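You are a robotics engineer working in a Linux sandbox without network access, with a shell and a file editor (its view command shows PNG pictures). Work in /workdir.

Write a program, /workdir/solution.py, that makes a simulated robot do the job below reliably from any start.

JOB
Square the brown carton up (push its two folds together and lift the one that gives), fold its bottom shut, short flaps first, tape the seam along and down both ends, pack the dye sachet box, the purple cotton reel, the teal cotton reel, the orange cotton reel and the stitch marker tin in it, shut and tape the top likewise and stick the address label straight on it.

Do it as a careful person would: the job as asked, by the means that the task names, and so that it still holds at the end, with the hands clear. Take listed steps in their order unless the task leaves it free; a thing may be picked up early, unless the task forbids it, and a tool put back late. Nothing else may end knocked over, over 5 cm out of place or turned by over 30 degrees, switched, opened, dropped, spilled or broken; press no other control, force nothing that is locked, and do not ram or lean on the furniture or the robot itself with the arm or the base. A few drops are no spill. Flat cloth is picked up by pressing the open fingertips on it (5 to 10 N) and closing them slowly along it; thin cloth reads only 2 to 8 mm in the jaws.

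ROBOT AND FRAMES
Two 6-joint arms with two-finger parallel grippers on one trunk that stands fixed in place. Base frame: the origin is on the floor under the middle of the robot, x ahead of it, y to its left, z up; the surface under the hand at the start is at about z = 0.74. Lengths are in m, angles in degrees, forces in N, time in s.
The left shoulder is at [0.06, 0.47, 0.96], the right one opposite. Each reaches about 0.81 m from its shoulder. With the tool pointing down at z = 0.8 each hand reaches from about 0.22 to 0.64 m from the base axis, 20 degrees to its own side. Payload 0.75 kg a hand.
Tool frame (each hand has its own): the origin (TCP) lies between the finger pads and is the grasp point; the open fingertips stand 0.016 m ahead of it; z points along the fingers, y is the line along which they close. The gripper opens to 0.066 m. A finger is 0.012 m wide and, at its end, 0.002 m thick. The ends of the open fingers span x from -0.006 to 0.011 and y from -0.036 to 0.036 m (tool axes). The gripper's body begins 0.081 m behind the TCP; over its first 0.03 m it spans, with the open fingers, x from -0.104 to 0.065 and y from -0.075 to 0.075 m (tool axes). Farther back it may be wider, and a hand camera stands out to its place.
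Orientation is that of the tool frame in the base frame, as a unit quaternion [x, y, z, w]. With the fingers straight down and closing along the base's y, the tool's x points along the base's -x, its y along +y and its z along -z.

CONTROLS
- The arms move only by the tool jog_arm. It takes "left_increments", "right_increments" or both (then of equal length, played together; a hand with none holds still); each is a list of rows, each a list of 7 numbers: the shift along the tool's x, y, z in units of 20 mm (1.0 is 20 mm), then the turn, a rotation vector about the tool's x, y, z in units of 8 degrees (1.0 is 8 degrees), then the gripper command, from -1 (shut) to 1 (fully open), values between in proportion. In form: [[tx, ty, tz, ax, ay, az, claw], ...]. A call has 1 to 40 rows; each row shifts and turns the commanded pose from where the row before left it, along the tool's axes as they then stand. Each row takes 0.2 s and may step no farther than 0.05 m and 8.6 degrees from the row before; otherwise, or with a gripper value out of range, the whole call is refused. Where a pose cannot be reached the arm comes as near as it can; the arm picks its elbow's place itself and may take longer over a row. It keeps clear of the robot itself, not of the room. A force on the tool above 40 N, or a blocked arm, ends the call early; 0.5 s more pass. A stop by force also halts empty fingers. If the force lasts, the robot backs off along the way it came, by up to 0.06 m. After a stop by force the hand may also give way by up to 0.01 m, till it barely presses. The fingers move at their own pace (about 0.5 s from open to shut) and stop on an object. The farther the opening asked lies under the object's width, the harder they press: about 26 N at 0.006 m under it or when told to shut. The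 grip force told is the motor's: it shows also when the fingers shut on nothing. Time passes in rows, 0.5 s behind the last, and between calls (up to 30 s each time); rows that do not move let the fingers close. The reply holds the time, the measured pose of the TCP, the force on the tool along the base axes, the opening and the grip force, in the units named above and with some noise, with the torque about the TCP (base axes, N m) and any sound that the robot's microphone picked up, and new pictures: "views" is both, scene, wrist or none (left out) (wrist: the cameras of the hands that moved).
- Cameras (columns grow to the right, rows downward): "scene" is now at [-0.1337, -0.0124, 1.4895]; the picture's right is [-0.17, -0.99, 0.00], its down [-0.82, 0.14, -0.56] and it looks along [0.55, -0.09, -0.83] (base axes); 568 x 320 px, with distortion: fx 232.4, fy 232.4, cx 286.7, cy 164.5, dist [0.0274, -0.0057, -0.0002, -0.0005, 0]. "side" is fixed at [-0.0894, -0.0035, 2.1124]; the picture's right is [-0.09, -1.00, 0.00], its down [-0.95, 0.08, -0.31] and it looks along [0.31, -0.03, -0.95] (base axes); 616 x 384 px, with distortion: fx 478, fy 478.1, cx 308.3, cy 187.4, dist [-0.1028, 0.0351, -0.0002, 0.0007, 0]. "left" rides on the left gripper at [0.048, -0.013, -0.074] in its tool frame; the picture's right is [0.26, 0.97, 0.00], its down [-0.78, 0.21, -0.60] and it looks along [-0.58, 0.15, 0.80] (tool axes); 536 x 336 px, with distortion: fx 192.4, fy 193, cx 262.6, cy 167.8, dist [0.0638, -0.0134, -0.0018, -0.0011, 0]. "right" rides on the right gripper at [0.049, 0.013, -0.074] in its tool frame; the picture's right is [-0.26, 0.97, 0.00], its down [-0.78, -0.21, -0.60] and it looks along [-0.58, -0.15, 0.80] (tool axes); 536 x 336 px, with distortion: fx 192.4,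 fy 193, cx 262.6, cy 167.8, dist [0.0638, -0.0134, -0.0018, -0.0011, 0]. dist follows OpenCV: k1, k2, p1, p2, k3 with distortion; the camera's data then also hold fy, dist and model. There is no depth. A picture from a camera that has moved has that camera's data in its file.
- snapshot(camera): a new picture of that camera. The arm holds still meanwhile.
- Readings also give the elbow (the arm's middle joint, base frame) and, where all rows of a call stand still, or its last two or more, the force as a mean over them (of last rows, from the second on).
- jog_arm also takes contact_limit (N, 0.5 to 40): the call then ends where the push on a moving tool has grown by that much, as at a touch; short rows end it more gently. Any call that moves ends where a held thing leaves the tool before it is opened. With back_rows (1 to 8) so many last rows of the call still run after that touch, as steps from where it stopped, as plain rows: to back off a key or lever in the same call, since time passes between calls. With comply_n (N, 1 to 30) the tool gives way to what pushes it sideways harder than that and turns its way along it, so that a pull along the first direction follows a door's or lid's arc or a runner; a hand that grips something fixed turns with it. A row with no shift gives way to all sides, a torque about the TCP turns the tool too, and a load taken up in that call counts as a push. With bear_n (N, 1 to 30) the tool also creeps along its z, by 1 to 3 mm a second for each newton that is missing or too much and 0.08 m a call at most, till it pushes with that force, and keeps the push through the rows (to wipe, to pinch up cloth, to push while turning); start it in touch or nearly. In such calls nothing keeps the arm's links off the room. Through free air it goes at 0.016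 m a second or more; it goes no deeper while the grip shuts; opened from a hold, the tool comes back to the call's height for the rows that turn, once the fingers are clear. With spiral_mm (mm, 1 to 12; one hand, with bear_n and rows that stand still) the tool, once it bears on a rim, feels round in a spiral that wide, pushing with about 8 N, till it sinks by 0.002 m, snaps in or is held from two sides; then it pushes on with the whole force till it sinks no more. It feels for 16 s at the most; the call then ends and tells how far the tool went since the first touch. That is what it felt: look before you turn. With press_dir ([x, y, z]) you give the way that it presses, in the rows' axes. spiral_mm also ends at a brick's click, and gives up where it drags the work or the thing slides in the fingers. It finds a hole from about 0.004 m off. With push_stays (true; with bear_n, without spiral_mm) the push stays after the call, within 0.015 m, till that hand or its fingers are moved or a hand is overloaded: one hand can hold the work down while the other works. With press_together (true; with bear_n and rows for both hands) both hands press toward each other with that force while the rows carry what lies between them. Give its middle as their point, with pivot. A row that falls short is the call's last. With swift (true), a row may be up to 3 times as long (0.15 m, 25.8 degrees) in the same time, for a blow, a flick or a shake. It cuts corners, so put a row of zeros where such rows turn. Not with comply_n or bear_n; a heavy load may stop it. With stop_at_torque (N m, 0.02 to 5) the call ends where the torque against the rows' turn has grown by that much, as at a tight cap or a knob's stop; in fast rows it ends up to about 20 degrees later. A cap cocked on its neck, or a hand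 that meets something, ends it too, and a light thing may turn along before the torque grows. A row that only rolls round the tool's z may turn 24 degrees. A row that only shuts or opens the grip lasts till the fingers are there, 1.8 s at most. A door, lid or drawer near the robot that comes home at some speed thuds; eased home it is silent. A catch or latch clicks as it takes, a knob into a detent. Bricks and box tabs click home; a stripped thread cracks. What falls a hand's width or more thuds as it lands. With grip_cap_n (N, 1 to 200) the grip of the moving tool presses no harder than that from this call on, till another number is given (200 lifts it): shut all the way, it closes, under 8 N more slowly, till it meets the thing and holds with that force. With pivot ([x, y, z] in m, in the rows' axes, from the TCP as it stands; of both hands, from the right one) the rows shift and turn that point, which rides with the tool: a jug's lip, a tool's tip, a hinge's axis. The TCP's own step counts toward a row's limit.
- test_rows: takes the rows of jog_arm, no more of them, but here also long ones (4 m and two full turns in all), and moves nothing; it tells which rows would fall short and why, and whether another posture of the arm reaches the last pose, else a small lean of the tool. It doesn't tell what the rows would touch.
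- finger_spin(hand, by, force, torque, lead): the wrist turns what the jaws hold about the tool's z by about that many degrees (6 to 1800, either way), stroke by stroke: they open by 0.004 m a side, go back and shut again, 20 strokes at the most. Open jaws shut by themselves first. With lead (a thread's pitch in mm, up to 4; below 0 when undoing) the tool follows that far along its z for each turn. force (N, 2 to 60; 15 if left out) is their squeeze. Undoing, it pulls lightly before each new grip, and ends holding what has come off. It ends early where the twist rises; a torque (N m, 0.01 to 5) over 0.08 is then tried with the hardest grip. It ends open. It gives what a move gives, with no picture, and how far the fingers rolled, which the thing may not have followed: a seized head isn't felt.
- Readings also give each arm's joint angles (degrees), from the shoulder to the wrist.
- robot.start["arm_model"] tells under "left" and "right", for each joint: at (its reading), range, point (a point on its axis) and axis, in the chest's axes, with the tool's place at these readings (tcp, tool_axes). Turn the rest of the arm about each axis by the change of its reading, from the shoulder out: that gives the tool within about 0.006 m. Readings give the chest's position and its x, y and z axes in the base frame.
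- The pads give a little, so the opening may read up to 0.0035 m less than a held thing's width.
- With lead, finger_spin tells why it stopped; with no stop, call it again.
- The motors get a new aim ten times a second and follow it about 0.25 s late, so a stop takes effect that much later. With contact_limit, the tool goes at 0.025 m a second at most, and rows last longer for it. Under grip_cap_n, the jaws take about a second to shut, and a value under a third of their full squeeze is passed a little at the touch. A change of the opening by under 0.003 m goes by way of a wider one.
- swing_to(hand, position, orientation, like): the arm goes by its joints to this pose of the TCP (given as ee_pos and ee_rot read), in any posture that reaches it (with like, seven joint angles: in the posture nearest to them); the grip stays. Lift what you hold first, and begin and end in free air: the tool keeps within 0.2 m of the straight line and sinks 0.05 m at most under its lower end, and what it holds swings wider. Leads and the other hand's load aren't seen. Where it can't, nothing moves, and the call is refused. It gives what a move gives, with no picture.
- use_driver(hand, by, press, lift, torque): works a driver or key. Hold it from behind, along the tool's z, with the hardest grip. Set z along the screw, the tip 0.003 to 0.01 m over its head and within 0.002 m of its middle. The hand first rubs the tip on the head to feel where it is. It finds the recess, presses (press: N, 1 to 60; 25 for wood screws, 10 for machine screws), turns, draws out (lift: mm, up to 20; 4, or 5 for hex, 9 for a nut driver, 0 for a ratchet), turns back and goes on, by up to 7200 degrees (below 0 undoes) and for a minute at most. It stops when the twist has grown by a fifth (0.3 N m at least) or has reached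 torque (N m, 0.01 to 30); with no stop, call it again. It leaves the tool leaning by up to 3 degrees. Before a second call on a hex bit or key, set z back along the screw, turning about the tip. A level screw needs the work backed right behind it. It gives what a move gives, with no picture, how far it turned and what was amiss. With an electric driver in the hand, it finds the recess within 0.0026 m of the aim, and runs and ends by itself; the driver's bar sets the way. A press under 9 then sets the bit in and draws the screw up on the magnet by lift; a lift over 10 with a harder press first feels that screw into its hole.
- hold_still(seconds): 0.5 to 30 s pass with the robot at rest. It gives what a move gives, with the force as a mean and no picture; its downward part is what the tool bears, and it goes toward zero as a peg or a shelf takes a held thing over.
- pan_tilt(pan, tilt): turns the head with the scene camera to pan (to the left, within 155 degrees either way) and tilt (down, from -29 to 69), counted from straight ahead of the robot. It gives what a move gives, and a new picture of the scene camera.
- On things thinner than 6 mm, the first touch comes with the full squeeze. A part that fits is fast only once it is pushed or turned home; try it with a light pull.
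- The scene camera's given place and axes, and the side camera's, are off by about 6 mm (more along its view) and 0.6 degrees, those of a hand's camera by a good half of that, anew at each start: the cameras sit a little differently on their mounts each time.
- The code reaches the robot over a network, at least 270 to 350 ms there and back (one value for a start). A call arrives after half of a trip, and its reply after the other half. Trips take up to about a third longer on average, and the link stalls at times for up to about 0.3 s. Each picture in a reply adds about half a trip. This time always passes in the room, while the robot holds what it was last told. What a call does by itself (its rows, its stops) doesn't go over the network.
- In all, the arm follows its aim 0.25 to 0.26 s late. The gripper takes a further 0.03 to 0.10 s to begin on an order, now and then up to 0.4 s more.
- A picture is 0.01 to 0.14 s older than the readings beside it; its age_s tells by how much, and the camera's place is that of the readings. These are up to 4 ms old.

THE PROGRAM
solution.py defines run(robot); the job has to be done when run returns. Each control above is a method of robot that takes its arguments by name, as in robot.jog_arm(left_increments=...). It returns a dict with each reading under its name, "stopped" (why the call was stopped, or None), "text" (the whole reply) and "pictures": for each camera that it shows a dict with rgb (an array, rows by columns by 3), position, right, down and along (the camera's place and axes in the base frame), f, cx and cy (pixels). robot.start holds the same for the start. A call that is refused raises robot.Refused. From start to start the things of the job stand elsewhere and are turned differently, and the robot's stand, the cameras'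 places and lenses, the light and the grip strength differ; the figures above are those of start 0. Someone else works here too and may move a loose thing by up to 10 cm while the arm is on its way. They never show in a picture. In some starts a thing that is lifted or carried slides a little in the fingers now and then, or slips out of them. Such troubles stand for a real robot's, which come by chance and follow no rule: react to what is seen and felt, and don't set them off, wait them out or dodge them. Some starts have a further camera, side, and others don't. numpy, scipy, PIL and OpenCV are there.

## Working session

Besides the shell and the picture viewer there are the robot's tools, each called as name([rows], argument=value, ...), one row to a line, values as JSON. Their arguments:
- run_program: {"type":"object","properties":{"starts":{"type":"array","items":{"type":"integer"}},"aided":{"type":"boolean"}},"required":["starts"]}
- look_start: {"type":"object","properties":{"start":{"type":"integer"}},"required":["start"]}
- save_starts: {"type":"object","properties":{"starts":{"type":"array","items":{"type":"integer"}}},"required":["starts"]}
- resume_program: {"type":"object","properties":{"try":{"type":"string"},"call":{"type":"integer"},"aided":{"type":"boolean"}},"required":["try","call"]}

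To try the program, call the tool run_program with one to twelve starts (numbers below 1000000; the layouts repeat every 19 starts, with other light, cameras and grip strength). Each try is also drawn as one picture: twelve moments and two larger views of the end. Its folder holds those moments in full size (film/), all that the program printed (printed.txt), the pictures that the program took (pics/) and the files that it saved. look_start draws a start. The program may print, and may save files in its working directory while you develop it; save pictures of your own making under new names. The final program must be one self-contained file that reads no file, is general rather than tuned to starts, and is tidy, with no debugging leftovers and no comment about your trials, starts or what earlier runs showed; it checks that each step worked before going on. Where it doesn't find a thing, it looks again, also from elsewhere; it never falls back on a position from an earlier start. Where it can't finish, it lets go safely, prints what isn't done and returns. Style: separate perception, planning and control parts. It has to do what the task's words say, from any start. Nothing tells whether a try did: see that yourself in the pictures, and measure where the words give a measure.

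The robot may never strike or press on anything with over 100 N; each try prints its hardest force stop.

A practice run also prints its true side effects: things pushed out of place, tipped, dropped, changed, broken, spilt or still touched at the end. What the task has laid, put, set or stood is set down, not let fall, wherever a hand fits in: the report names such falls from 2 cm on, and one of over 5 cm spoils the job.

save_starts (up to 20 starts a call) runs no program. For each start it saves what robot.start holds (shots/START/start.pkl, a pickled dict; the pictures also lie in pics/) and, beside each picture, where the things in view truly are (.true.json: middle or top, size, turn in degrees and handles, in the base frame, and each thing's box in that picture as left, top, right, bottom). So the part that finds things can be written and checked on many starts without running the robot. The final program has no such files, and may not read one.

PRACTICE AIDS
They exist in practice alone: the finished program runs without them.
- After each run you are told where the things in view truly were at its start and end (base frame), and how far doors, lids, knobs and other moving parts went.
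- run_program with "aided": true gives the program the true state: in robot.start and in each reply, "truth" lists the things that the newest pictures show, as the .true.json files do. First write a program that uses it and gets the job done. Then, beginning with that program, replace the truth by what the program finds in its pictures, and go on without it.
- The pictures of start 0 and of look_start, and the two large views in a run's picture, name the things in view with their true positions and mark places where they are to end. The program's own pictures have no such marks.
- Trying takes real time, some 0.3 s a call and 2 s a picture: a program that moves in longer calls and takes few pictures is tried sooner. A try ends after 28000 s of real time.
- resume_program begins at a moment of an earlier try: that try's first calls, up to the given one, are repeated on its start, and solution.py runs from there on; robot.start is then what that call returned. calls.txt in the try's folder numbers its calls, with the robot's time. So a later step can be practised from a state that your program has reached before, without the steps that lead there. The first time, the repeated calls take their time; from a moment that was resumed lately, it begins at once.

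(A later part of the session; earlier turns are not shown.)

```bash
cd /workdir; cat dev/src/2_perception.py
```

```text
# ======================================================================================
# Perception
# ======================================================================================

TABLE_COLOUR = np.array([0.8, 0.92, 1.0])
WORKTOP = grid(np.arange(0.24, 0.5, 0.01), np.arange(-0.5, 0.3, 0.01), (TABLE,))


def ramp(value, low, high):
    """0 at low and 1 at high, linear between them."""
    return np.clip((value - low) / (high - low), 0, 1).astype(np.float32)


class Shot:
    """One picture with its camera. Until calibrated, the camera is where the robot says."""

    def __init__(self, name, picture, joints=None):
        self.name, self.joints, self.rgb = name, joints, picture["rgb"]
        self.pose = aimed(picture["position"], picture["along"], np.array(picture["right"]))
        self.mount = self.pose if joints is None else inverse(tool_pose(name, joints)) @ self.pose
        self.focal = np.array([picture["f"], picture.get("fy", picture["f"])])
        self.centre = np.array([picture["cx"], picture["cy"]])
        self.distortion = picture.get("dist", (0.0,) * 5)
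        self.gains = np.ones(3)

    @property
    def eye(self):
        return origin(self.pose)

    def locate(self, offsets, mount_error):
        """Moves the camera to where the arm's joint offsets and the error of its mount put it."""
        carrier = np.eye(4) if self.joints is None else tool_pose(self.name, self.joints + offsets)
        self.pose = carrier @ self.mount @ shift(*mount_error[:3]) @ spin(mount_error[3:])

    def project(self, points):
        local = (points - self.eye) @ self.pose[:3, :3]
        x, y = np.moveaxis(local[..., :2] / np.maximum(local[..., 2:], 1e-3), -1, 0)
        k1, k2, p1, p2, k3 = self.distortion
        r2 = np.minimum(x * x + y * y, 3.5)
        radial = 1 + r2 * (k1 + r2 * (k2 + r2 * k3))
        bent = [x * radial + 2 * p1 * x * y + p2 * (r2 + 2 * x * x), y * radial + p1 * (r2 + 2 * y * y) + 2 * p2 * x * y]
        return np.stack(bent, axis=-1) * self.focal + self.centre

    def shows(self, points):
        pixels = self.project(points)
        inside = np.all((pixels >= 1) & (pixels <= np.array(self.rgb.shape[1::-1]) - 2), axis=-1)
        return inside & ((points - self.eye) @ self.pose[:3, 2] > 0.02)

    def read(self, channel, pixels):
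        """A channel's values at the given pixels, of any array shape."""
        table = np.float32(pixels).reshape(-1, pixels.shape[-2], 2)
        values = cv2.remap(channel, table, None, cv2.INTER_LINEAR, borderMode=cv2.BORDER_REPLICATE)
        return values.reshape(pixels.shape[:-1] + channel.shape[2:])

    def at(self, channel, points):
        """A channel's values at points in space; 0 where they are out of the picture."""
        return self.read(channel, self.project(points)) * self.shows(points)

    @cached_property
    def untoned(self):
        """The picture, smoothed, with the camera's flattening of bright colours undone."""
        linear = (np.float32(self.rgb) / 255)**2.2
        return cv2.GaussianBlur((linear / (1 - 0.65 * linear))**(1 / 2.2), (0, 0), 0.7)

    def worktop(self):
        """The colours seen where the table's top is."""
        points = WORKTOP[self.shows(WORKTOP)]
        return self.read(self.untoned, self.project(points)) if len(points) else np.zeros((0, 3))

    def table_colour(self):
        """The colour that the bare table has in this picture."""
        colours = self.worktop()
        total = colours.sum(axis=1)
        pale = (total > 0.7 * np.percentile(total, 80)) & (colours[:, 0] - colours[:, 2] < 0.07 * total)
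        return np.median(colours[pale], axis=0)

    @cached_property
    def colour(self):
        """The picture, balanced and exposed so that the table has its true colour."""
        colours = self.worktop() * self.gains / TABLE_COLOUR
        exposures = colours.mean(axis=1)
        table = (np.ptp(colours, axis=1) < 0.12 * exposures) & (exposures > 0.5)
        exposure = np.median(exposures[table]) if table.sum() > 60 else 1.0
        return np.float32(self.untoned * self.gains / exposure)

    @cached_property
    def light(self):
        return self.colour.mean(axis=2)

    @cached_property
    def warmth(self):
        """About 0.2 on card, 0 on white and grey, and -0.07 on the table."""
        return (self.colour[..., 0] - self.colour[..., 2]) / (3 * self.light + 0.15)

    @cached_property
    def card(self):
        """1 on card and other warm colours, -1 on light or cold ones, 0 on the dark arms, which may hide card."""
        light = ramp(self.warmth, 0.1, 0.05) * ramp(self.light, 0.45, 0.6)
        cold = ramp(self.warmth, -0.02, -0.05) * ramp(self.light, 0.2, 0.3)
        return ramp(self.warmth, 0.075, 0.13) * ramp(self.light, 0.1, 0.2) - np.maximum(light, cold)

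    @cached_property
    def hues(self):
        """For each colour that the things have, how much a pixel is of it, from 0 to 1."""
        red, green, blue = np.moveaxis(self.colour / (3 * self.light[..., None] + 0.15), -1, 0)
        lit = ramp(self.light, 0.35, 0.5)
        hues = {"purple": ramp(np.minimum(red, blue) - green, 0.03, 0.1),
                "teal": ramp(np.minimum(green, blue) - red, 0.1, 0.19) * ramp(self.light, 0.15, 0.25),
                "orange": ramp(red - blue, 0.25, 0.33) * ramp(green - blue, 0.06, 0.12),
                "red": ramp(red - green, 0.15, 0.27) * ramp(np.abs(green - blue), 0.1, 0.06),
                "bright": ramp(self.light, 0.5, 1.0)}
        plain = 1 - np.maximum.reduce([hues[name] for name in ("purple", "teal", "orange", "red")])
        paleness = ramp(self.warmth, -0.055, -0.02)
        hues["white"] = paleness * ramp(self.warmth, 0.15, 0.11) * plain * ramp(self.light, 0.5, 0.75)
        hues["table"] = (1 - paleness) * plain * lit
        return hues


# ---- Finding a shape in views from above ---------------------------------------------

class Chart:
    """A square grid of cells on a level plane, onto which pictures and shapes are drawn."""

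    def __init__(self, centre, half, cell):
        self.centre, self.cell, self.middle = np.array(centre, float), cell, int(round(half / cell))
        steps = np.arange(-self.middle, self.middle + 1) * cell
        self.points = self.centre + np.stack([*np.meshgrid(steps, steps), np.zeros((len(steps),) * 2)], axis=-1)

    def shadow(self, boxes, eye):
        """The cells that blocks cover as seen from eye."""
        mask = np.zeros(self.points.shape[:2], np.uint8)
        for box in boxes:
            rays = box.corners() - eye
            spots = eye + rays * ((self.centre[2] - eye[2]) / np.minimum(rays[:, 2], -0.02))[:, None]
            cells = ((spots - self.centre)[:, :2] / self.cell + self.middle) * 16
            cv2.fillConvexPoly(mask, cv2.convexHull(np.int32(np.round(cells))), 1, shift=4)
        return np.float32(mask)


def correlate(values, template):
    return cv2.filter2D(values, -1, template, borderType=cv2.BORDER_CONSTANT)


@dataclass(frozen=True)
class Patch:
    """A level part of a pattern, and how much each hue seen there speaks for the thing.

    It is the band from inner to outer round a rectangle, which may be as small as a point.
    """
    height: float
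    hues: dict
    outer: float
    inner: float = -1.0
    half: tuple = (0.0, 0.0)
    centre: tuple = (0.0, 0.0)

    def stencil(self, chart, yaw):
        distance = outside(np.abs(apply(turn(Z, -yaw), chart.points)[..., :2] - self.centre) - self.half)
        cover = ramp(np.minimum(self.outer - distance, distance - self.inner), -chart.cell / 2, chart.cell / 2)
        return cover / cover.sum()

    def size(self):
        return length(self.centre) + length(self.half) + self.outer


def solid_pattern(height, hues, radius=0.0, half=(0.0, 0.0)):
    """A thing of the given hues that stands by itself on the table."""
    inside = {**{hue: 0.3 for hue in hues}, "table": -0.3}
    around = {**{hue: -0.2 for hue in hues}, "table": 0.2}
    return [patch for level in (TABLE, TABLE + height)
            for patch in (Patch(level, inside, radius, half=half), Patch(level, around, radius + 0.012, radius, half))]


def reel_pattern(hue):
    top, radius = TABLE + REEL[2], REEL[0] / 2
    return [Patch(top, {hue: 0.5, "white": -0.2, "table": -0.5}, radius, 0.016), Patch(top, {hue: -0.3, "white": 0.2}, 0.015),
            Patch(TABLE + REEL[2] / 2, {hue: 0.3, "table": -0.3}, radius),
            Patch(TABLE + REEL[2] / 2, {hue: -0.3, "table": 0.2}, radius + 0.025, radius + 0.01)]


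def dye_box_pattern():
    long, short, height = ITEMS["dye sachet box"]
    half = (long / 2, short / 2)
    return solid_pattern(height, ("white", "purple"), half=half) + [Patch(TABLE + height, {"purple": 0.5}, 0, half=half)]


LABEL_HALF = (LABEL_LENGTH / 2, LABEL_WIDTH / 2)
PATTERNS = {
    "purple cotton reel": reel_pattern("purple"),
    "teal cotton reel": reel_pattern("teal"),
    "orange cotton reel": reel_pattern("orange"),
    "dye sachet box": dye_box_pattern(),
    "stitch marker tin": solid_pattern(TIN[2], ("white",), radius=TIN[0] / 2),
    "address label": [Patch(LABEL_HEIGHT, {"white": 0.4, "table": -0.4}, 0, half=LABEL_HALF),
                      Patch(LABEL_HEIGHT, {"bright": 0.6}, 0, -0.007, LABEL_HALF),
                      Patch(LABEL_HEIGHT, {"bright": -0.6, "white": -0.1}, 0.01, 0, LABEL_HALF)],
    "tape gun": [Patch(TABLE + 0.055, {"red": 0.4, "orange": -0.3, "table": -0.3}, 0.038, centre=GUN_HUB[:2]),
                 Patch(TABLE + 0.055, {"orange": 0.3, "red": -0.3, "table": -0.3}, ROLL_RADIUS, 0.039, centre=GUN_HUB[:2]),
                 Patch(TABLE + 0.03, {"red": 0.4, "table": -0.4}, 0, half=(0.06, 0.0115), centre=GUN_HANDLE[:2]),
                 Patch(TABLE + 0.03, {"red": -0.3}, 0.02, 0, (0.06, 0.0115), GUN_HANDLE[:2])],
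    "leaflet": [Patch(TABLE, {"white": 0.6, "table": -0.6}, 0, half=(0.01, 0.21), centre=(0.01, 0)),
                Patch(TABLE, {"white": -0.6, "table": 0.4}, 0, half=(0.01, 0.21), centre=(-0.01, 0)),
                Patch(TABLE, {"white": -0.2}, 0, half=(0.01, 0.02), centre=(0.01, 0.235)),
                Patch(TABLE, {"white": -0.2}, 0, half=(0.01, 0.02), centre=(0.01, -0.235))],
}
TURNS = {"dye sachet box": range(-90, 90, 10), "address label": range(-42, 43, 6), "tape gun": range(-60, 61, 5),
         "leaflet": range(-30, 31, 3)}


def match(shots, pattern, centre, radius, yaws, cell, others=()):
    """The pose on the table where a pattern fits the pictures best, and its best score in any one of them.

    What the pictures show of the other things does not count.
    """
    size = max(patch.size() for patch in pattern)
    charts = {patch.height: Chart((*centre[:2], patch.height), radius + size, cell) for patch in pattern}
    chart, stencil = Chart((*centre[:2], TABLE), radius + size, cell), Chart((0, 0, 0), size + cell, cell)
    allowed = length(chart.points - chart.centre) <= radius
    for box in others:
        allowed &= box.distance(chart.points + 0.01 * Z) > 0.012
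    steepness = [ramp((shot.eye[2] - TABLE) / length(chart.points - shot.eye), 0.5, 0.65) for shot in shots]
    worth = {height: [steep * (1 - level.shadow(others, shot.eye)) for shot, steep in zip(shots, steepness)]
             for height, level in charts.items()}
    views = [[shot.at(sum(weight * shot.hues[hue] for hue, weight in patch.hues.items()), charts[patch.height].points) * share
              for shot, share in zip(shots, worth[patch.height])] for patch in pattern]
    best = (-np.inf, (0, 0), 0)
    for yaw in yaws:
        score = sum(correlate(np.float32(sum(seen)), patch.stencil(stencil, yaw)) for patch, seen in zip(pattern, views))
        index = np.unravel_index(np.argmax(np.where(allowed, score, -np.inf)), allowed.shape)
        best = max(best, (score[index], index, yaw), key=lambda entry: entry[0])
    _, index, yaw = best
    singly = sum(np.array([correlate(np.float32(view), patch.stencil(stencil, yaw))[index] for view in seen])
                 for patch, seen in zip(pattern, views))
    return placed(*chart.points[index], yaw), singly.max() * allowed[index]


def find(shots, name, centre, radius, others=()):
    """Where the named thing stands within radius of centre, among the blocks of other things; None if it does not show."""
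    yaws = TURNS.get(name, (0,))
    pose, _ = match(shots, PATTERNS[name], centre, radius, yaws, 0.004, others)
    yaws = heading(pose) + np.linspace(-0.75, 0.75, 7) * (yaws[1] - yaws[0]) if name in TURNS else yaws
    pose, score = match(shots, PATTERNS[name], origin(pose), 0.008, yaws, 0.001 if name != "leaflet" else 0.003, others)
    find.score, find.pose = score, pose  #DEV
    return pose if score > 0.35 else None


def table_top(shot):
    """The part of the table that is seen to be there, as a flat block."""
    chart = Chart((0.4, -0.1, TABLE), 0.8, 0.005)
    bare = (shot.at(shot.hues["table"] * (shot.light > 0.58), chart.points) > 0.4) & (np.abs(chart.points[..., 0] - 0.4) < 0.2)
    _, parts, sizes, _ = cv2.connectedComponentsWithStats(cv2.morphologyEx(np.uint8(bare), cv2.MORPH_OPEN, np.ones((3, 3))))
    points = chart.points[(parts > 0) & (sizes[parts, cv2.CC_STAT_AREA] > 400)]
    (near, right), (_, left) = np.percentile(points[:, :2], (1, 99), axis=0)
    return block(shift((near + 0.8) / 2, (left + right) / 2, TABLE), (0.8 - near, left - right, 0.0))


def search_carton(shots, carton, radius, turns):
    """The carton shifted by up to radius and turned by one of the turns to where most card shows."""
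    centre = origin(carton.pose)
    chart, stencil = Chart(centre, 0.3 + radius, 0.005), Chart(centre, 0.3, 0.005)
    views = [shot.at(shot.card, chart.points) for shot in shots]
    within = length(chart.points - centre) <= radius
    best = (-np.inf, carton)
    for angle in turns:
        turned = replace(carton, pose=placed(*centre, angle) @ shift(*-centre) @ carton.pose)
        panels, score = turned.panels(), 0
        for shot, view in zip(shots, views):
            inside = stencil.shadow(panels, shot.eye)
            border = cv2.dilate(inside, np.ones((9, 9))) - inside
            score = score + correlate(view, (inside - border) / max(inside.sum(), 1))
        cell = np.unravel_index(np.argmax(np.where(within, score, -np.inf)), within.shape)
        if score[cell] > best[0]:
            best = (score[cell], replace(turned, pose=shift(*chart.points[cell] - centre) @ turned.pose))
    return best[1]


# ---- Fitting a model of blocks to the outline of the card ----------------------------

def edge_points(boxes, spacing=0.008):
    """Points along the long edges of blocks: the block's index, the point in its frame, the edge's axis."""
    index, local, axis = [], [], []
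    for number, box in enumerate(boxes):
        for along in np.flatnonzero(box.half > spacing):
            shares = [(-1, 1)] * 3
            shares[along] = np.linspace(-0.9, 0.9, int(2 * box.half[along] / spacing))
            points = grid(*shares) * box.half
            index += [number] * len(points)
            axis += [along] * len(points)
            local.append(points)
    return np.array(index), np.vstack(local), np.array(axis)


def place_points(boxes, index, local):
    poses = np.array([box.pose for box in boxes])[index]
    return np.einsum("nij,nj->ni", poses[:, :3, :3], local) + poses[:, :3, 3]


@dataclass
class Outline:
    """Points of a model's outline in a picture, and where along its normals the card was seen to end."""
    index: np.ndarray
    local: np.ndarray
    normal: np.ndarray
    seen: np.ndarray

    def misfit(self, shot, boxes):
        """In pixels."""
        return np.sum((shot.project(place_points(boxes, self.index, self.local)) - self.seen) * self.normal, axis=1)


def trace_outline(shot, boxes, reach):
    """Looks for the end of the card within reach pixels of the model's outline."""
    index, local, axis = edge_points(boxes)
    points = place_points(boxes, index, local)
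    poses = np.array([box.pose for box in boxes])[index]
    outward = np.cross(points - shot.eye, poses[np.arange(len(axis)), :3, axis])
    outward *= (np.sign(np.sum(outward * (points - poses[:, :3, 3]), axis=1)) / (length(outward) + 1e-9))[:, None]
    pixel = length(points - shot.eye)[:, None] / shot.focal[0]
    keep = shot.shows(points)
    for probe, box in itertools.product((points + 0.0002 * outward, points + 4 * pixel * outward), boxes):
        keep &= ~box.hit(shot.eye, probe)
    if not keep.any():
        return Outline(index[keep], local[keep], np.zeros((0, 2)), np.zeros((0, 2)))
    start = shot.project(points[keep])
    tangent = shot.project(points[keep] + 1e-3 * poses[np.arange(len(axis)), :3, axis][keep]) - start
    normal = tangent[:, ::-1] * (-1, 1) / (length(tangent)[:, None] + 1e-9)
    normal *= np.sign(np.sum((shot.project((points + 1e-3 * outward)[keep]) - start) * normal, axis=1))[:, None]
    steps = np.arange(-reach - 3, reach + 4)
    lines = start[:, None] + steps[:, None] * normal[:, None]
    warmth, card = shot.read(shot.warmth, lines), shot.read(shot.card, lines)
    slope = warmth[:, 2:-4] - warmth[:, 4:-2]
    merit = slope * (card[:, :-6] > 0.5) * (card[:, 6:] < -0.5) * (1 - 0.5 * np.abs(steps[3:-3]) / reach)
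    row, best = np.arange(len(start)), np.clip(merit.argmax(axis=1), 1, 2 * reach - 1)
    before, peak, after = (slope[row, best + step] for step in (-1, 0, 1))
    fine = np.clip(0.5 * (before - after) / np.minimum(before - 2 * peak + after, -1e-6), -0.5, 0.5)
    found = merit[row, best] > 0.02
    seen = start + (best - reach + fine)[:, None] * normal
    return Outline(index[keep][found], local[keep][found], normal[found], seen[found])


def fit_outline(shots, build, spread, reaches, noise=3.0):
    """The parameters that bring a model's outline onto the card's in all pictures.

    build(parameters) returns the model's blocks and may move the cameras. The parameters
    start at 0 and are expected to be within spread. Returns them, and for each picture
    the misfits of its outline points.
    """
    x = np.zeros(len(spread))
    for reach in reaches:
        boxes = build(x * spread)
        outlines = [trace_outline(shot, boxes, reach) for shot in shots]

        def misfits(values):
            model = build(values * spread)
            return [outline.misfit(shot, model) for shot, outline in zip(shots, outlines)]

        first = np.concatenate(misfits(x))
        slopes = np.column_stack([np.concatenate(misfits(x + 0.01 * axis)) - first for axis in np.eye(len(x))]) / 0.01
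        step = np.zeros(len(x))
        for scale in np.geomspace(reach, max(0.7, reach / 6), 6):
            weighted = slopes.T / (noise**2 * (1 + ((first + slopes @ step) / scale)**2))
            step = -np.linalg.solve(weighted @ slopes + np.eye(len(x)), weighted @ first + x)
        x += step
    return x * spread, misfits(x)


def covers(shots, carton):
    """Whether the carton's model covers the card in the pictures, and little else."""
    chart = Chart(origin(carton.pose), 0.3, 0.003)
    inside, around = [], []
    for shot in shots:
        shadow, card = chart.shadow(carton.panels(), shot.eye), shot.at(shot.card, chart.points)
        inside.append(card[cv2.erode(shadow, np.ones((3, 3))) > 0])
        around.append(card[cv2.dilate(shadow, np.ones((9, 9))) > cv2.dilate(shadow, np.ones((5, 5)))])
    inside, around = (np.mean(card > 0.5) / (np.mean(np.abs(card) > 0.5) + 1e-9) for card in map(np.concatenate, (inside, around)))
    covers.last = f"in {inside:.3f} around {around:.2f}"  #DEV
    return inside > 0.94 and around < 0.35


def confirmed(shots, carton, misfits):
    """Whether the carton's model covers the card, and the card ends at the model's outline."""
    close = np.abs(np.concatenate(misfits)) < 2
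    covers(shots, carton), say("      confirm", covers.last, close.sum(), "%.2f" % (close.sum() / max(1, len(close))))  #DEV
    return covers(shots, carton) and close.sum() > max(60, 0.75 * len(close))


def nudged(carton, x, y, yaw):
    """The carton shifted on the table and turned about its middle."""
    centre = origin(carton.pose)
    return replace(carton, pose=placed(*centre + (x, y, 0), yaw) @ shift(*-centre) @ carton.pose)


def locate_carton(shots, guesses):
    """The carton as the pictures show it, starting from the first of the guesses that leads there; else None."""
    for (radius, turns), guess in itertools.product(((0.02, range(-8, 9, 4)), (0.16, range(-40, 41, 5))), guesses):
        start = search_carton(shots, guess, radius, turns)
        flaps = [1e-3 if guess.lying or guess.upper == SHUT else 3 if abs(angle) < 10 else 10 for angle in guess.upper]

        def varied(values):
            moved = nudged(start, *values[:3])
            return replace(moved, skew=start.skew + values[3], upper=tuple(np.round(start.upper + values[4:], 2))).resting()

        spread = np.array([0.015, 0.015, 5, 6] + flaps)
        values, misfits = fit_outline(shots, lambda values: varied(values).panels(), spread, (16, 10, 6, 3))
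        if confirmed(shots, varied(values), misfits):
            return varied(values)
    return None


def taped_shares(shots, rim):
    """How much of the tape's lane shows tape: down the -x end, along the seam and down the +x end."""
    across = np.linspace(-0.012, 0.012, 5)
    lanes = [(grid((-HALF_LENGTH,), across, np.linspace(-0.015, -0.04, 6)), -X), (grid(np.linspace(-0.1, 0.1, 21), across, (0,)), Z),
             (grid((HALF_LENGTH,), across, np.linspace(-0.015, -0.04, 6)), X)]
    shares = []
    for points, normal in lanes:
        facing = [shot for shot in shots if unit(apply(inverse(rim), shot.eye) - points.mean(axis=0)) @ normal > 0.15]
        warmth = np.max([np.zeros(len(points))] + [shot.at(shot.warmth, apply(rim, points)) for shot in facing], axis=0)
        say("      lane", len(facing), np.percentile(warmth, (5, 50, 95)).round(2))  #DEV
        shares.append(np.mean(warmth > 0.29))
    return np.array(shares)


def locate_gun(shots, tcp, grip):
    """How the hand at tcp holds the gun, as the TCP's pose in the gun's frame; None if it does not show."""
    def varied(values):
        return shift(*origin(grip) + values[:3]) @ spin(values[3:]) @ shift(*-origin(grip)) @ grip

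    spread = np.array([0.004, 0.002, 0.004, 0.7, 5, 0.7])
    values, misfits = fit_outline(shots, lambda values: gun_blocks(tcp @ inverse(varied(values))), spread, (20, 12, 6, 3))
    close = np.abs(np.concatenate(misfits)) < 2
    say("      gun fit", values, [len(m) for m in misfits], close.mean())  #DEV
    return varied(values) if close.sum() > max(15, 0.6 * len(close)) else None


# ---- Calibration ---------------------------------------------------------------------

@dataclass
class Calibration:
    """How the arms' joints and the cameras differ from what the robot tells, and the cameras' colour gains."""
    offsets: dict = field(default_factory=lambda: {name: np.zeros(6) for name in SIDES + ("scene",)})
    mounts: dict = field(default_factory=lambda: {name: np.zeros(6) for name in SIDES + ("scene",)})
    gains: dict = field(default_factory=dict)

    def balance(self, shots):
        """Sets the gains of the shots' cameras from the colour of the table."""
        for name in {shot.name for shot in shots}:
            self.gains[name] = TABLE_COLOUR / np.median([shot.table_colour() for shot in shots if shot.name == name], axis=0)

    def correct(self, shot):
        shot.locate(self.offsets[shot.name], self.mounts[shot.name])
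        shot.gains = self.gains.get(shot.name, shot.gains)
        return shot

    def solve(self, shots, flat):
        """Fits offsets and mounts to the flat carton's outline; returns that carton and the misfits."""
        joint, mount = [0.8] * 3 + [2.5] * 3, [0.003] * 3 + [0.35] * 3
        spread = np.array([0.02, 0.02, 3] + 2 * (joint + mount) + [0.006] * 3 + [0.6] * 3)

        def build(values):
            self.offsets["left"], self.mounts["left"], self.offsets["right"], self.mounts["right"], \
                self.mounts["scene"] = values[3:].reshape(5, 6)
            for shot in shots:
                self.correct(shot)
            return nudged(flat, *values[:3]).panels()

        values, misfits = fit_outline(shots, build, spread, (40, 24, 12, 6, 3))
        return nudged(flat, *values[:3]), misfits
```

```bash
cd /workdir; sed -n 1,400p dev/src/3_planning.py
```

```text
# ======================================================================================
# Planning
# ======================================================================================

# The longest step and the largest turn of one row.
BRISK, STEADY, CAREFUL, GENTLE = (0.035, 7.0), (0.015, 5.0), (0.01, 3.0), (0.006, 3.0)
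DOWN = aimed((0, 0, 0), -Z, -X)
HOVER = 0.11
HOME = {side: shift(0.3, 0.58 * OUTWARD[side], 1.06) @ DOWN for side in SIDES}


@dataclass(frozen=True)
class Goal:
    """A TCP pose, the force to exert there at a point of the tool frame, and the opening.

    An opening of None keeps the one before.
    """
    pose: np.ndarray
    push: np.ndarray = field(default_factory=lambda: np.zeros(3))
    contact: np.ndarray = field(default_factory=lambda: np.zeros(3))
    opening: float | None = None

    def within(self, frame):
        """The goal in the base frame, if it is given in this frame."""
        return replace(self, pose=frame @ self.pose, push=frame[:3, :3] @ self.push)


@dataclass(frozen=True)
class Load:
    """A held thing: its weight, and its centre and outline in the tool frame."""
    weight: float
    centre: np.ndarray
    points: np.ndarray

    def bulk(self, pose):
        """Small blocks on the outline, with the tool at a pose."""
        return [Box(pose @ shift(*point), np.full(3, 0.012)) for point in self.points]


# ---- Paths ---------------------------------------------------------------------------

def path_margin(side, poses):
    """The least joint margin along a path; negative also where a joint would have to wrap round."""
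    joints = np.array([joints_for(side, pose) for pose in poses])
    if len(joints) > 1 and np.abs(np.diff(joints, axis=0)).max() > 180:
        return -180.0
    return min(joint_margin(row) for row in joints)


def check_path(side, poses, start_joints):
    """Raises unless the arm can follow the poses; it may come back from beyond its range."""
    allowed = min(0.0, joint_margin(start_joints) - 1)
    if path_margin(side, poses) < allowed or np.abs(joints_for(side, poses[0]) - start_joints).max() > 180:
        raise Unreachable(f"the {side} arm cannot reach {np.round(origin(poses[-1]), 2)}")


def straight_rows(starts, paths, pace):
    """One goal per row along straight lines; the hands pass their goals together."""
    paths = {side: path if isinstance(path, list) else [path] for side, path in paths.items()}
    rows = {side: [] for side in paths}
    now = dict(starts)
    for index in range(max(map(len, paths.values()))):
        ends = {}
        for side, path in paths.items():
            end = path[min(index, len(path) - 1)]
            end = end if isinstance(end, Goal) else Goal(end)
            ends[side] = replace(end, opening=now[side].opening) if end.opening is None else end
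        count = int(max(max(*np.divide(apart(now[side].pose, end.pose), pace), length(end.push - now[side].push) / 3)
                        for side, end in ends.items())) + 1
        for side, end in ends.items():
            start = now[side]
            rows[side] += [replace(end, pose=blend(start.pose, end.pose, share),
                                   push=start.push + share * (end.push - start.push),
                                   contact=end.contact if end.push.any() else start.contact)
                           for share in np.arange(1, count + 1) / count]
        now = ends
    return rows


def clearance(points, obstacles):
    return min(box.distance(points).min() for box in obstacles)


DETOURS = sorted(grid((0, -15, 15, -35, 35), (0, -8, -16, -28, -42, 12), (0, -15, 15, 35), (0,), (0, -30, 30), (0,)),
                 key=lambda detour: length(detour * (1, 1, 1, 1, 0.6, 1)))


def joint_path(side, first, last, obstacles, outline):
    """Joint angles from first to last, with the least detour that keeps the arm off the obstacles."""
    def room(joints):
        points = arm_points(side, joints, outline)
        return np.array([box.distance(points).min() for box in obstacles])

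    shares = np.linspace(0, 1, 8 + int(np.abs(last - first).max() / 8))[:, None]
    wanted = np.minimum(0.035, np.minimum(room(first) + 0.06 * shares, room(last) + 0.06 * (1 - shares)) - 0.006)
    low, high = np.min([JOINT_RANGE[0] + (0, 0, 12, 0, 0, 0), first, last], axis=0), np.max([JOINT_RANGE[1], first, last], axis=0)
    best, least = None, 0.025
    order = list(range(1, len(shares) - 1))
    for detour in DETOURS:
        path = np.clip(first + shares * (last - first) + np.minimum(1, 4 * np.minimum(shares, 1 - shares)) * detour, low, high)
        lack = 0.0
        for index in list(order):
            lack = max(lack, np.max(wanted[index] - room(path[index])))
            if lack >= least:
                order.sort(key=lambda other: abs(other - index))
                break
        else:
            best, least = path, lack - 0.002
            if least <= 0:
                break
    if best is None:
        raise Unreachable(f"the {side} arm has no free way to {np.round(origin(tool_pose(side, last)), 2)}")
    say("      lack", round(least + 0.002, 3)) if least > 0.005 else None  #DEV
    return best


def joint_rows(side, start, pose, obstacles, load=None):
    """One goal per row along a free way in the joints' space."""
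    outline = hand_points() if load is None else np.vstack([hand_points(), load.points])
    path = joint_path(side, joints_for(side, start.pose), joints_for(side, pose), obstacles, outline)
    poses = [tool_pose(side, joints) for joints in path]
    times = np.cumsum([0] + [np.max(np.divide(apart(a, b), BRISK)) for a, b in itertools.pairwise(poses)])
    ticks = np.linspace(0, times[-1], int(times[-1]) + 2)[1:-1]
    rows = np.column_stack([np.interp(ticks, times, column) for column in path.T])
    return [Goal(step, opening=start.opening) for step in [tool_pose(side, joints) for joints in rows] + [pose]]


def viewpoint(side, eye, target, roll):
    """The TCP pose with the hand's camera at eye, looking at target, rolled about that line."""
    sight = aimed(eye, np.asarray(target) - eye, X + 0.01 * Y) @ turn(Z, roll)
    return sight @ inverse(aimed(CAMERA_PLACE[side], CAMERA_AXIS[side], -X))


def calibration_poses(side, target, count=8):
    """Poses that see the target from postures as different as may be, in an order with short ways."""
    poses = []
    for x, y, z, roll in grid((0.2, 0.28, 0.36), (-0.06, 0.04, 0.14, 0.24), (0.98, 1.06), range(0, 360, 30)):
        pose = viewpoint(side, np.array([x, target[1] + y * OUTWARD[side], z]), target, roll)
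        hand, joints = apply(pose, hand_points()), joints_for(side, pose)
        easy = joint_margin(joints) > 12 and joints[2] < 135 and abs(joints[3]) < 110
        if easy and hand[:, 2].min() > 0.89 and hand[:, 0].max() < 0.5:
            poses.append(pose)
    if len(poses) < count:
        raise Unreachable(f"the {side} hand cannot look at the carton")
    joints = np.array([joints_for(side, pose) for pose in poses]) * (1, 1, 1, 1, 1, 0.5)
    home = joints_for(side, HOME[side]) * (1, 1, 1, 1, 1, 0.5)
    chosen = [np.argmin(length(joints - home))]
    while len(chosen) < count:
        chosen.append(np.argmax(length(joints[:, None] - joints[chosen]).min(axis=1)))
    order = min(itertools.permutations(chosen),
                key=lambda way: np.abs(np.diff([home, *joints[list(way)], home], axis=0)).max(axis=1).sum())
    return [poses[index] for index in order]


def lookout(side, target, eyes, obstacles, near=None):
    """The pose nearest to near that sees the target from the first of the eyes that allows one."""
    near = joints_for(side, HOME[side] if near is None else near)
    for eye in eyes:
        poses = [viewpoint(side, np.array(eye, float), target, roll) for roll in range(0, 360, 15)]
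        poses = [pose for pose in poses if joint_margin(joints_for(side, pose)) > 3
                 and clearance(apply(pose, hand_points()), obstacles) > 0.02]
        if poses:
            return min(poses, key=lambda pose: length(joints_for(side, pose) - near))
    raise Unreachable(f"the {side} hand cannot look at {np.round(target, 2)}")


# ---- Handling the carton with both hands ---------------------------------------------
# The left hand works at the carton's -x end, the right one at its +x end.

def both(goal_at, stages):
    """A path for each hand: goal_at(end, *stage) for all stages, where end is -1 or 1."""
    return {side: [goal_at(-OUTWARD[side], *stage) for stage in stages] for side in SIDES}


def between(first, second, count):
    return [blend(first, second, share) for share in np.arange(1, count + 1) / count]


def edge_goal(point, inward, tilt, push):
    """The open fingertips side by side, tilted from straight down towards inward; level, they end on the point."""
    edge = np.array([FINGER_WIDTH / 2 * (1 if tilt > 90 else -1), 0, FINGERTIP])
    point = point - edge[0] * Z
    pose = aimed(point, sin(tilt) * inward - cos(tilt) * Z, -cos(tilt) * inward - sin(tilt) * Z) @ shift(*-edge)
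    return Goal(pose, push, edge, FULL_OPENING)


def press_goal(frame, point, inward, lean, force):
    """The open fingertips side by side on something level."""
    pose = fingertips(point + FINGER_WIDTH / 2 * sin(lean) * Z, sin(lean) * inward - cos(lean) * Z, -inward)
    return Goal(pose, -force * Z, FINGERTIP * Z, FULL_OPENING).within(frame)


def sliding_goals(start, goal):
    """The right hand presses on the carton and draws a frame on its top from start to goal: approach, touch, drag and way up."""
    def goal_at(frame, height, force, drag=0.0):
        press = press_goal(frame, height * Z, -X, 14, force)
        return replace(press, push=press.push + drag * unit(origin(goal) - origin(start)))

    return ([goal_at(start, 0.08, 0), goal_at(start, 0.015, 0)], [goal_at(start, 0, 0)],
            [goal_at(start, 0, 10), goal_at(start, 0, 10, 5), goal_at(goal, 0, 10, 5), goal_at(goal, 0, 10), goal_at(goal, 0.012, 0)],
            [goal_at(goal, 0.08, 0)])


def fold_goals(bed, stages):
    """Holds the two outer folds of the lying tube.

    A stage gives the skew, how far the lower long wall is raised about the fold that stays on the
    table, the tilts of the two hands, their squeeze, and how far they stay out from and above the folds.
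    """
    def goal_at(end, skew, raised, tilts, force, gap=0.0, lift=0.0):
        pivot = np.array([HALF_LENGTH - CARD, 0, CARD])
        folds = {-1: pivot + 2 * (HALF_LENGTH - CARD) * (sin(raised) * Z - cos(raised) * X),
                 1: pivot + 2 * (HALF_WIDTH - CARD) * (sin(skew - raised) * Z + cos(skew - raised) * X)}
        inward, tilt = unit(folds[-end] - folds[end]), tilts[int(end > 0)]
        point = folds[end] + end * gap * X + (lift + 0.005 * ramp(tilt, 45, 85)) * Z
        point[2] = max(point[2], FINGER_WIDTH * sin(tilt)) - FINGER_WIDTH / 2
        weight = 1.5 * Z * (end < 0 and raised == 0 and force > 0)
        return edge_goal(point, -end * X, tilt, force * inward - weight).within(bed)
    return both(goal_at, stages)


def unfolding(skew):
    """The stages that come down beside the folds, touch the table, squeeze, and open the tube from a skew.

    Card springs back, so they go well beyond square.
    """
    tilts = (np.interp(skew, (20, 35, 50, 85), (14, 20, 30, 45)),) * 2
    bend = [(10, 0, (14, 14), 12), (10, 0, (14, 14), 18), (20, 0, (14, 14), 14), (35, 0, (20, 20), 9), (50, 0, (30, 30), 6),
            (75, 8, (50, 40), 4), (100, 26, (75, 55), 3), (130, 43, (90, 70), 3), (142, 49, (90, 75), 2)]
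    return ([(0, 0, tilts, 0, 0.015, lift) for lift in (0.06, 0.008)], [(0, 0, tilts, 0, 0.015)],
            [(skew, 0, tilts, 0, 0.012), (skew, 0, tilts, 0), (skew, 0, tilts, np.interp(skew, (20, 75), (12, 4)))],
            [stage for stage in bend if stage[0] > skew + 5])


FOLD_LEAVE = [(115, 24, (75, 60), 2), (98, 4, (52, 50), 1), (85, 0, (45, 45), 0, 0.012, 0.01), (85, 0, (45, 45), 0, 0.03, 0.06)]


def wall_goals(stages):
    """Presses the open fingertips on the middles of both short walls.

    A stage gives the frame in the tube's middle, the hands' tilt in it, their squeeze and their gap.
    """
    def goal_at(end, frame, tilt, force, gap=0.0):
        return edge_goal(end * (HALF_LENGTH + gap) * X, -end * X, tilt, -end * force * X).within(frame)
    return both(goal_at, stages)


WALL_SQUEEZE = 7.0


def turning_over(start, goal, tilts, roll):
    """Takes the tube by its short walls, rolls it in the air and sets it down.

    Start and goal are the frames of the grip, with the hands' tilts in them. Returns the stages
    of four parts: approach, squeeze and lift, roll and set down, let go.
    """
    unrolled = shift(*np.array([0.34, goal[1, 3], 0.98]) - origin(goal)) @ goal @ turn(X, roll)
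    approach = [(shift(z=0.05) @ start, tilts[0], 0, 0.03), (start, tilts[0], 0, 0.015)]
    squeeze = [(start, tilts[0], 0), (start, tilts[0], WALL_SQUEEZE), (shift(z=0.02) @ start, tilts[0], WALL_SQUEEZE)]
    lifted = shift(z=0.1) @ start
    carry = [(frame, tilts[0], WALL_SQUEEZE) for frame in [lifted] + between(lifted, unrolled, 6)]
    carry += [(unrolled @ turn(X, -angle), 90, WALL_SQUEEZE) for angle in np.linspace(0, roll, 7)]
    carry += [(shift(z=height) @ goal, tilts[1], WALL_SQUEEZE) for height in (0.07, 0.015)]
    release = [(goal, tilts[1], WALL_SQUEEZE), (goal, tilts[1], 0), (goal, tilts[1], 0, 0.03),
               (shift(z=0.06) @ goal, tilts[1], 0, 0.045)]
    return approach, squeeze, carry, release


def standing_up(lying, standing):
    return turning_over(lying.pose @ turn(X, -90), standing.pose @ turn(X, -90), (65, 90), 90)


def turning_upright(bottom_up, upright):
    return turning_over(bottom_up.pose @ shift(z=-0.012), upright.pose @ shift(z=0.012) @ turn(X, 180), (50, 130), 180)


PINCH_OPENING = 0.058


def short_flap_goals(stages):
    """Straddles both short walls from above.

    A stage gives the rim's frame, how far the middle between the fingertips is inside of and above
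    the flap's hinge, and the opening.
    """
    def goal_at(end, rim, inside, height, opening):
        point = (end * (HALF_LENGTH - CARD - inside), 0.01, height)
        return Goal(fingertips(point, sin(10) * Y - cos(10) * Z, -Y), opening=opening).within(rim)
    return both(goal_at, stages)


def short_flap_fold(rim):
    """The inner fingers sweep the flaps in and down; pinched flat to the walls, they stay folded.

    Returns the stages of the approach, the sweep and the pinch.
    """
    sweep = [(-0.03, 0.04), (0, 0.04), (0.02, 0.034), (0.034, 0.018), (0.04, -0.002), (0.032, -0.027)]
    return ([(rim, -0.075, height, PINCH_OPENING) for height in (0.09, 0.04)],
            [(rim, inside - PINCH_OPENING / 2, height, PINCH_OPENING) for inside, height in sweep],
            [(rim, 0.002, -0.027, opening) for opening in (0.05, 0.04, 0.03, 0.02, 0.01, 0, 0, 0)])


def short_flap_carry(rim, goal):
    """Returns the stages that carry the pinched carton to another rim frame, and that let it go there."""
    lifted = [shift(z=0.015) @ frame for frame in [rim] + between(rim, goal, 10)]
    return ([(frame, 0.002, -0.027, 0) for frame in lifted + [goal]],
            [(goal, 0.002, -0.027, opening) for opening in (0.033, 0.05, 0.05)] + [(goal, 0.002, 0.03, 0.05), (goal, -0.06, 0.04, 0.05)])


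FLAP_REACH = 0.057


def long_flap_place(inward, angle, reach):
    """A point in the middle plane of a long flap, and the way that it goes when the flap is folded in."""
    hinge = -(HALF_WIDTH - CARD / 2) * inward - CARD / 2 * Z
    return hinge + reach * (cos(angle) * Z + sin(angle) * inward), cos(angle) * inward - sin(angle) * Z


def long_flap_goals(rim, stages):
    """Pushes both long flaps in with the open fingertips: the left hand the one at +y.

    A stage gives the flaps' angle, the force on them, and how far the fingertips stay off the flaps
    and beyond their usual place on them.
    """
    def goal_at(end, angle, force, gap=0.0, beyond=0.0):
        point, normal = long_flap_place(end * Y, angle, FLAP_REACH + beyond)
        lean = 44 - 12 * end
        pose = fingertips(point - (0.0055 + gap) * normal, sin(lean) * end * Y - cos(lean) * Z, -end * Y)
        return Goal(pose, force * normal, FINGERTIP * Z, FULL_OPENING).within(rim)
    return both(goal_at, stages)


def spreading_goals(rim, stages):
    """Pushes both long flaps out with the shut fingertips, the left hand the one at -y; the stages are as above."""
    def goal_at(end, angle, force, gap=0.0, beyond=0.0):
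        point, normal = long_flap_place(-end * Y, angle, FLAP_REACH + beyond)
        pose = fingertips(point + (0.0055 + gap) * normal, -0.2 * end * Y - 0.45 * end * X - Z, -end * Y)
        return Goal(pose, -force * normal, FINGERTIP * Z, 0.0).within(rim)
    return both(goal_at, stages)


def creasing_force(angle, rest=0.0):
    """What it takes to bend a long flap from where it rests to an angle."""
    return 0.008 * min(abs(angle - rest), 8 + 0.39 * abs(angle)) / FLAP_REACH


def long_flap_fold(start):
    """The stages of the approach to flaps that stand at the start angle, of the fold, and of the way back."""
    return ([(start, 0, 0.04, 0.05), (start, 0, 0.02)],
            [(angle, creasing_force(angle, start)) for angle in np.linspace(start, 90, 14)],
            [(angle, creasing_force(max(angle, 45), 45)) for angle in range(83, 20, -10)] + [(20, 0, 0.05, 0.04)])


SPREAD = -37


def long_flap_spread():
    """The like stages for bending the upright flaps out, to make room for the hand that packs."""
    return ([(0, 0, 0.01, 0.06), (0, 0, 0.01, 0.008)],
            [(angle, creasing_force(angle), 0, 0.008 * (1 + angle / 80)) for angle in np.linspace(0, -80, 11)],
            [(angle, creasing_force(min(angle, -42), -42)) for angle in range(-72, -20, 10)] + [(-22, 0, 0, 0.06)])


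# ---- Picking and packing -------------------------------------------------------------

# Where each thing goes: along and across the carton from its middle, the height of what it stands on, and
# the hand's turn and tilt. All keep to the middle, since the short flaps sweep through the ends when they are folded.
SLOTS = {"dye sachet box": (-0.029, -0.031, 0.005, -90, -16), "purple cotton reel": (0.026, -0.043, 0.005, -90, -20),
         "teal cotton reel": (0.022, 0.012, 0.005, 68, -10), "orange cotton reel": (-0.022, 0.043, 0.005, 108, -20),
         "stitch marker tin": (0.0, 0.0275, 0.006 + REEL[2], 90, -12)}
ITEM_LOAD = Load(0.3, np.zeros(3), grid((-0.04, 0.04), (-0.025, 0.025), (0.04,)))


def item_grip(name, tilt):
    """The TCP's pose in a thing's frame: from above, across its width, tilted about the line between the fingers."""
    return shift(z=max(ITEMS[name][2] - 0.018, 0.01)) @ DOWN @ turn(Y, tilt) @ shift(z=-FINGERTIP)


def hover(pose):
    """Where the hand's camera has a thing in view before it is taken."""
    return pose @ shift(z=-HOVER)


def wide_enough(name):
    """The opening with which the fingers go round a thing."""
    return min(ITEMS[name][1] + 0.016, FULL_OPENING)


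def grasp_ease(side, pose, opening, obstacles):
    """1 or more where a hand has room enough to come, take a thing and lift it; negative where it cannot."""
    margin = path_margin(side, [hover(pose), pose, shift(z=0.06) @ pose])
    if margin < 0:
        return margin
    hand = hand_points(opening)
    passed = np.vstack([apply(step, hand) for step in (pose, pose @ shift(z=-0.03), hover(pose), shift(z=0.03) @ pose, shift(z=0.06) @ pose)])
    above_table = apply(pose, hand[hand[:, 2] < -0.04])[:, 2].min() - TABLE - 0.006
    return min(min(clearance(passed, obstacles), above_table) / 0.006, margin / 4)
```

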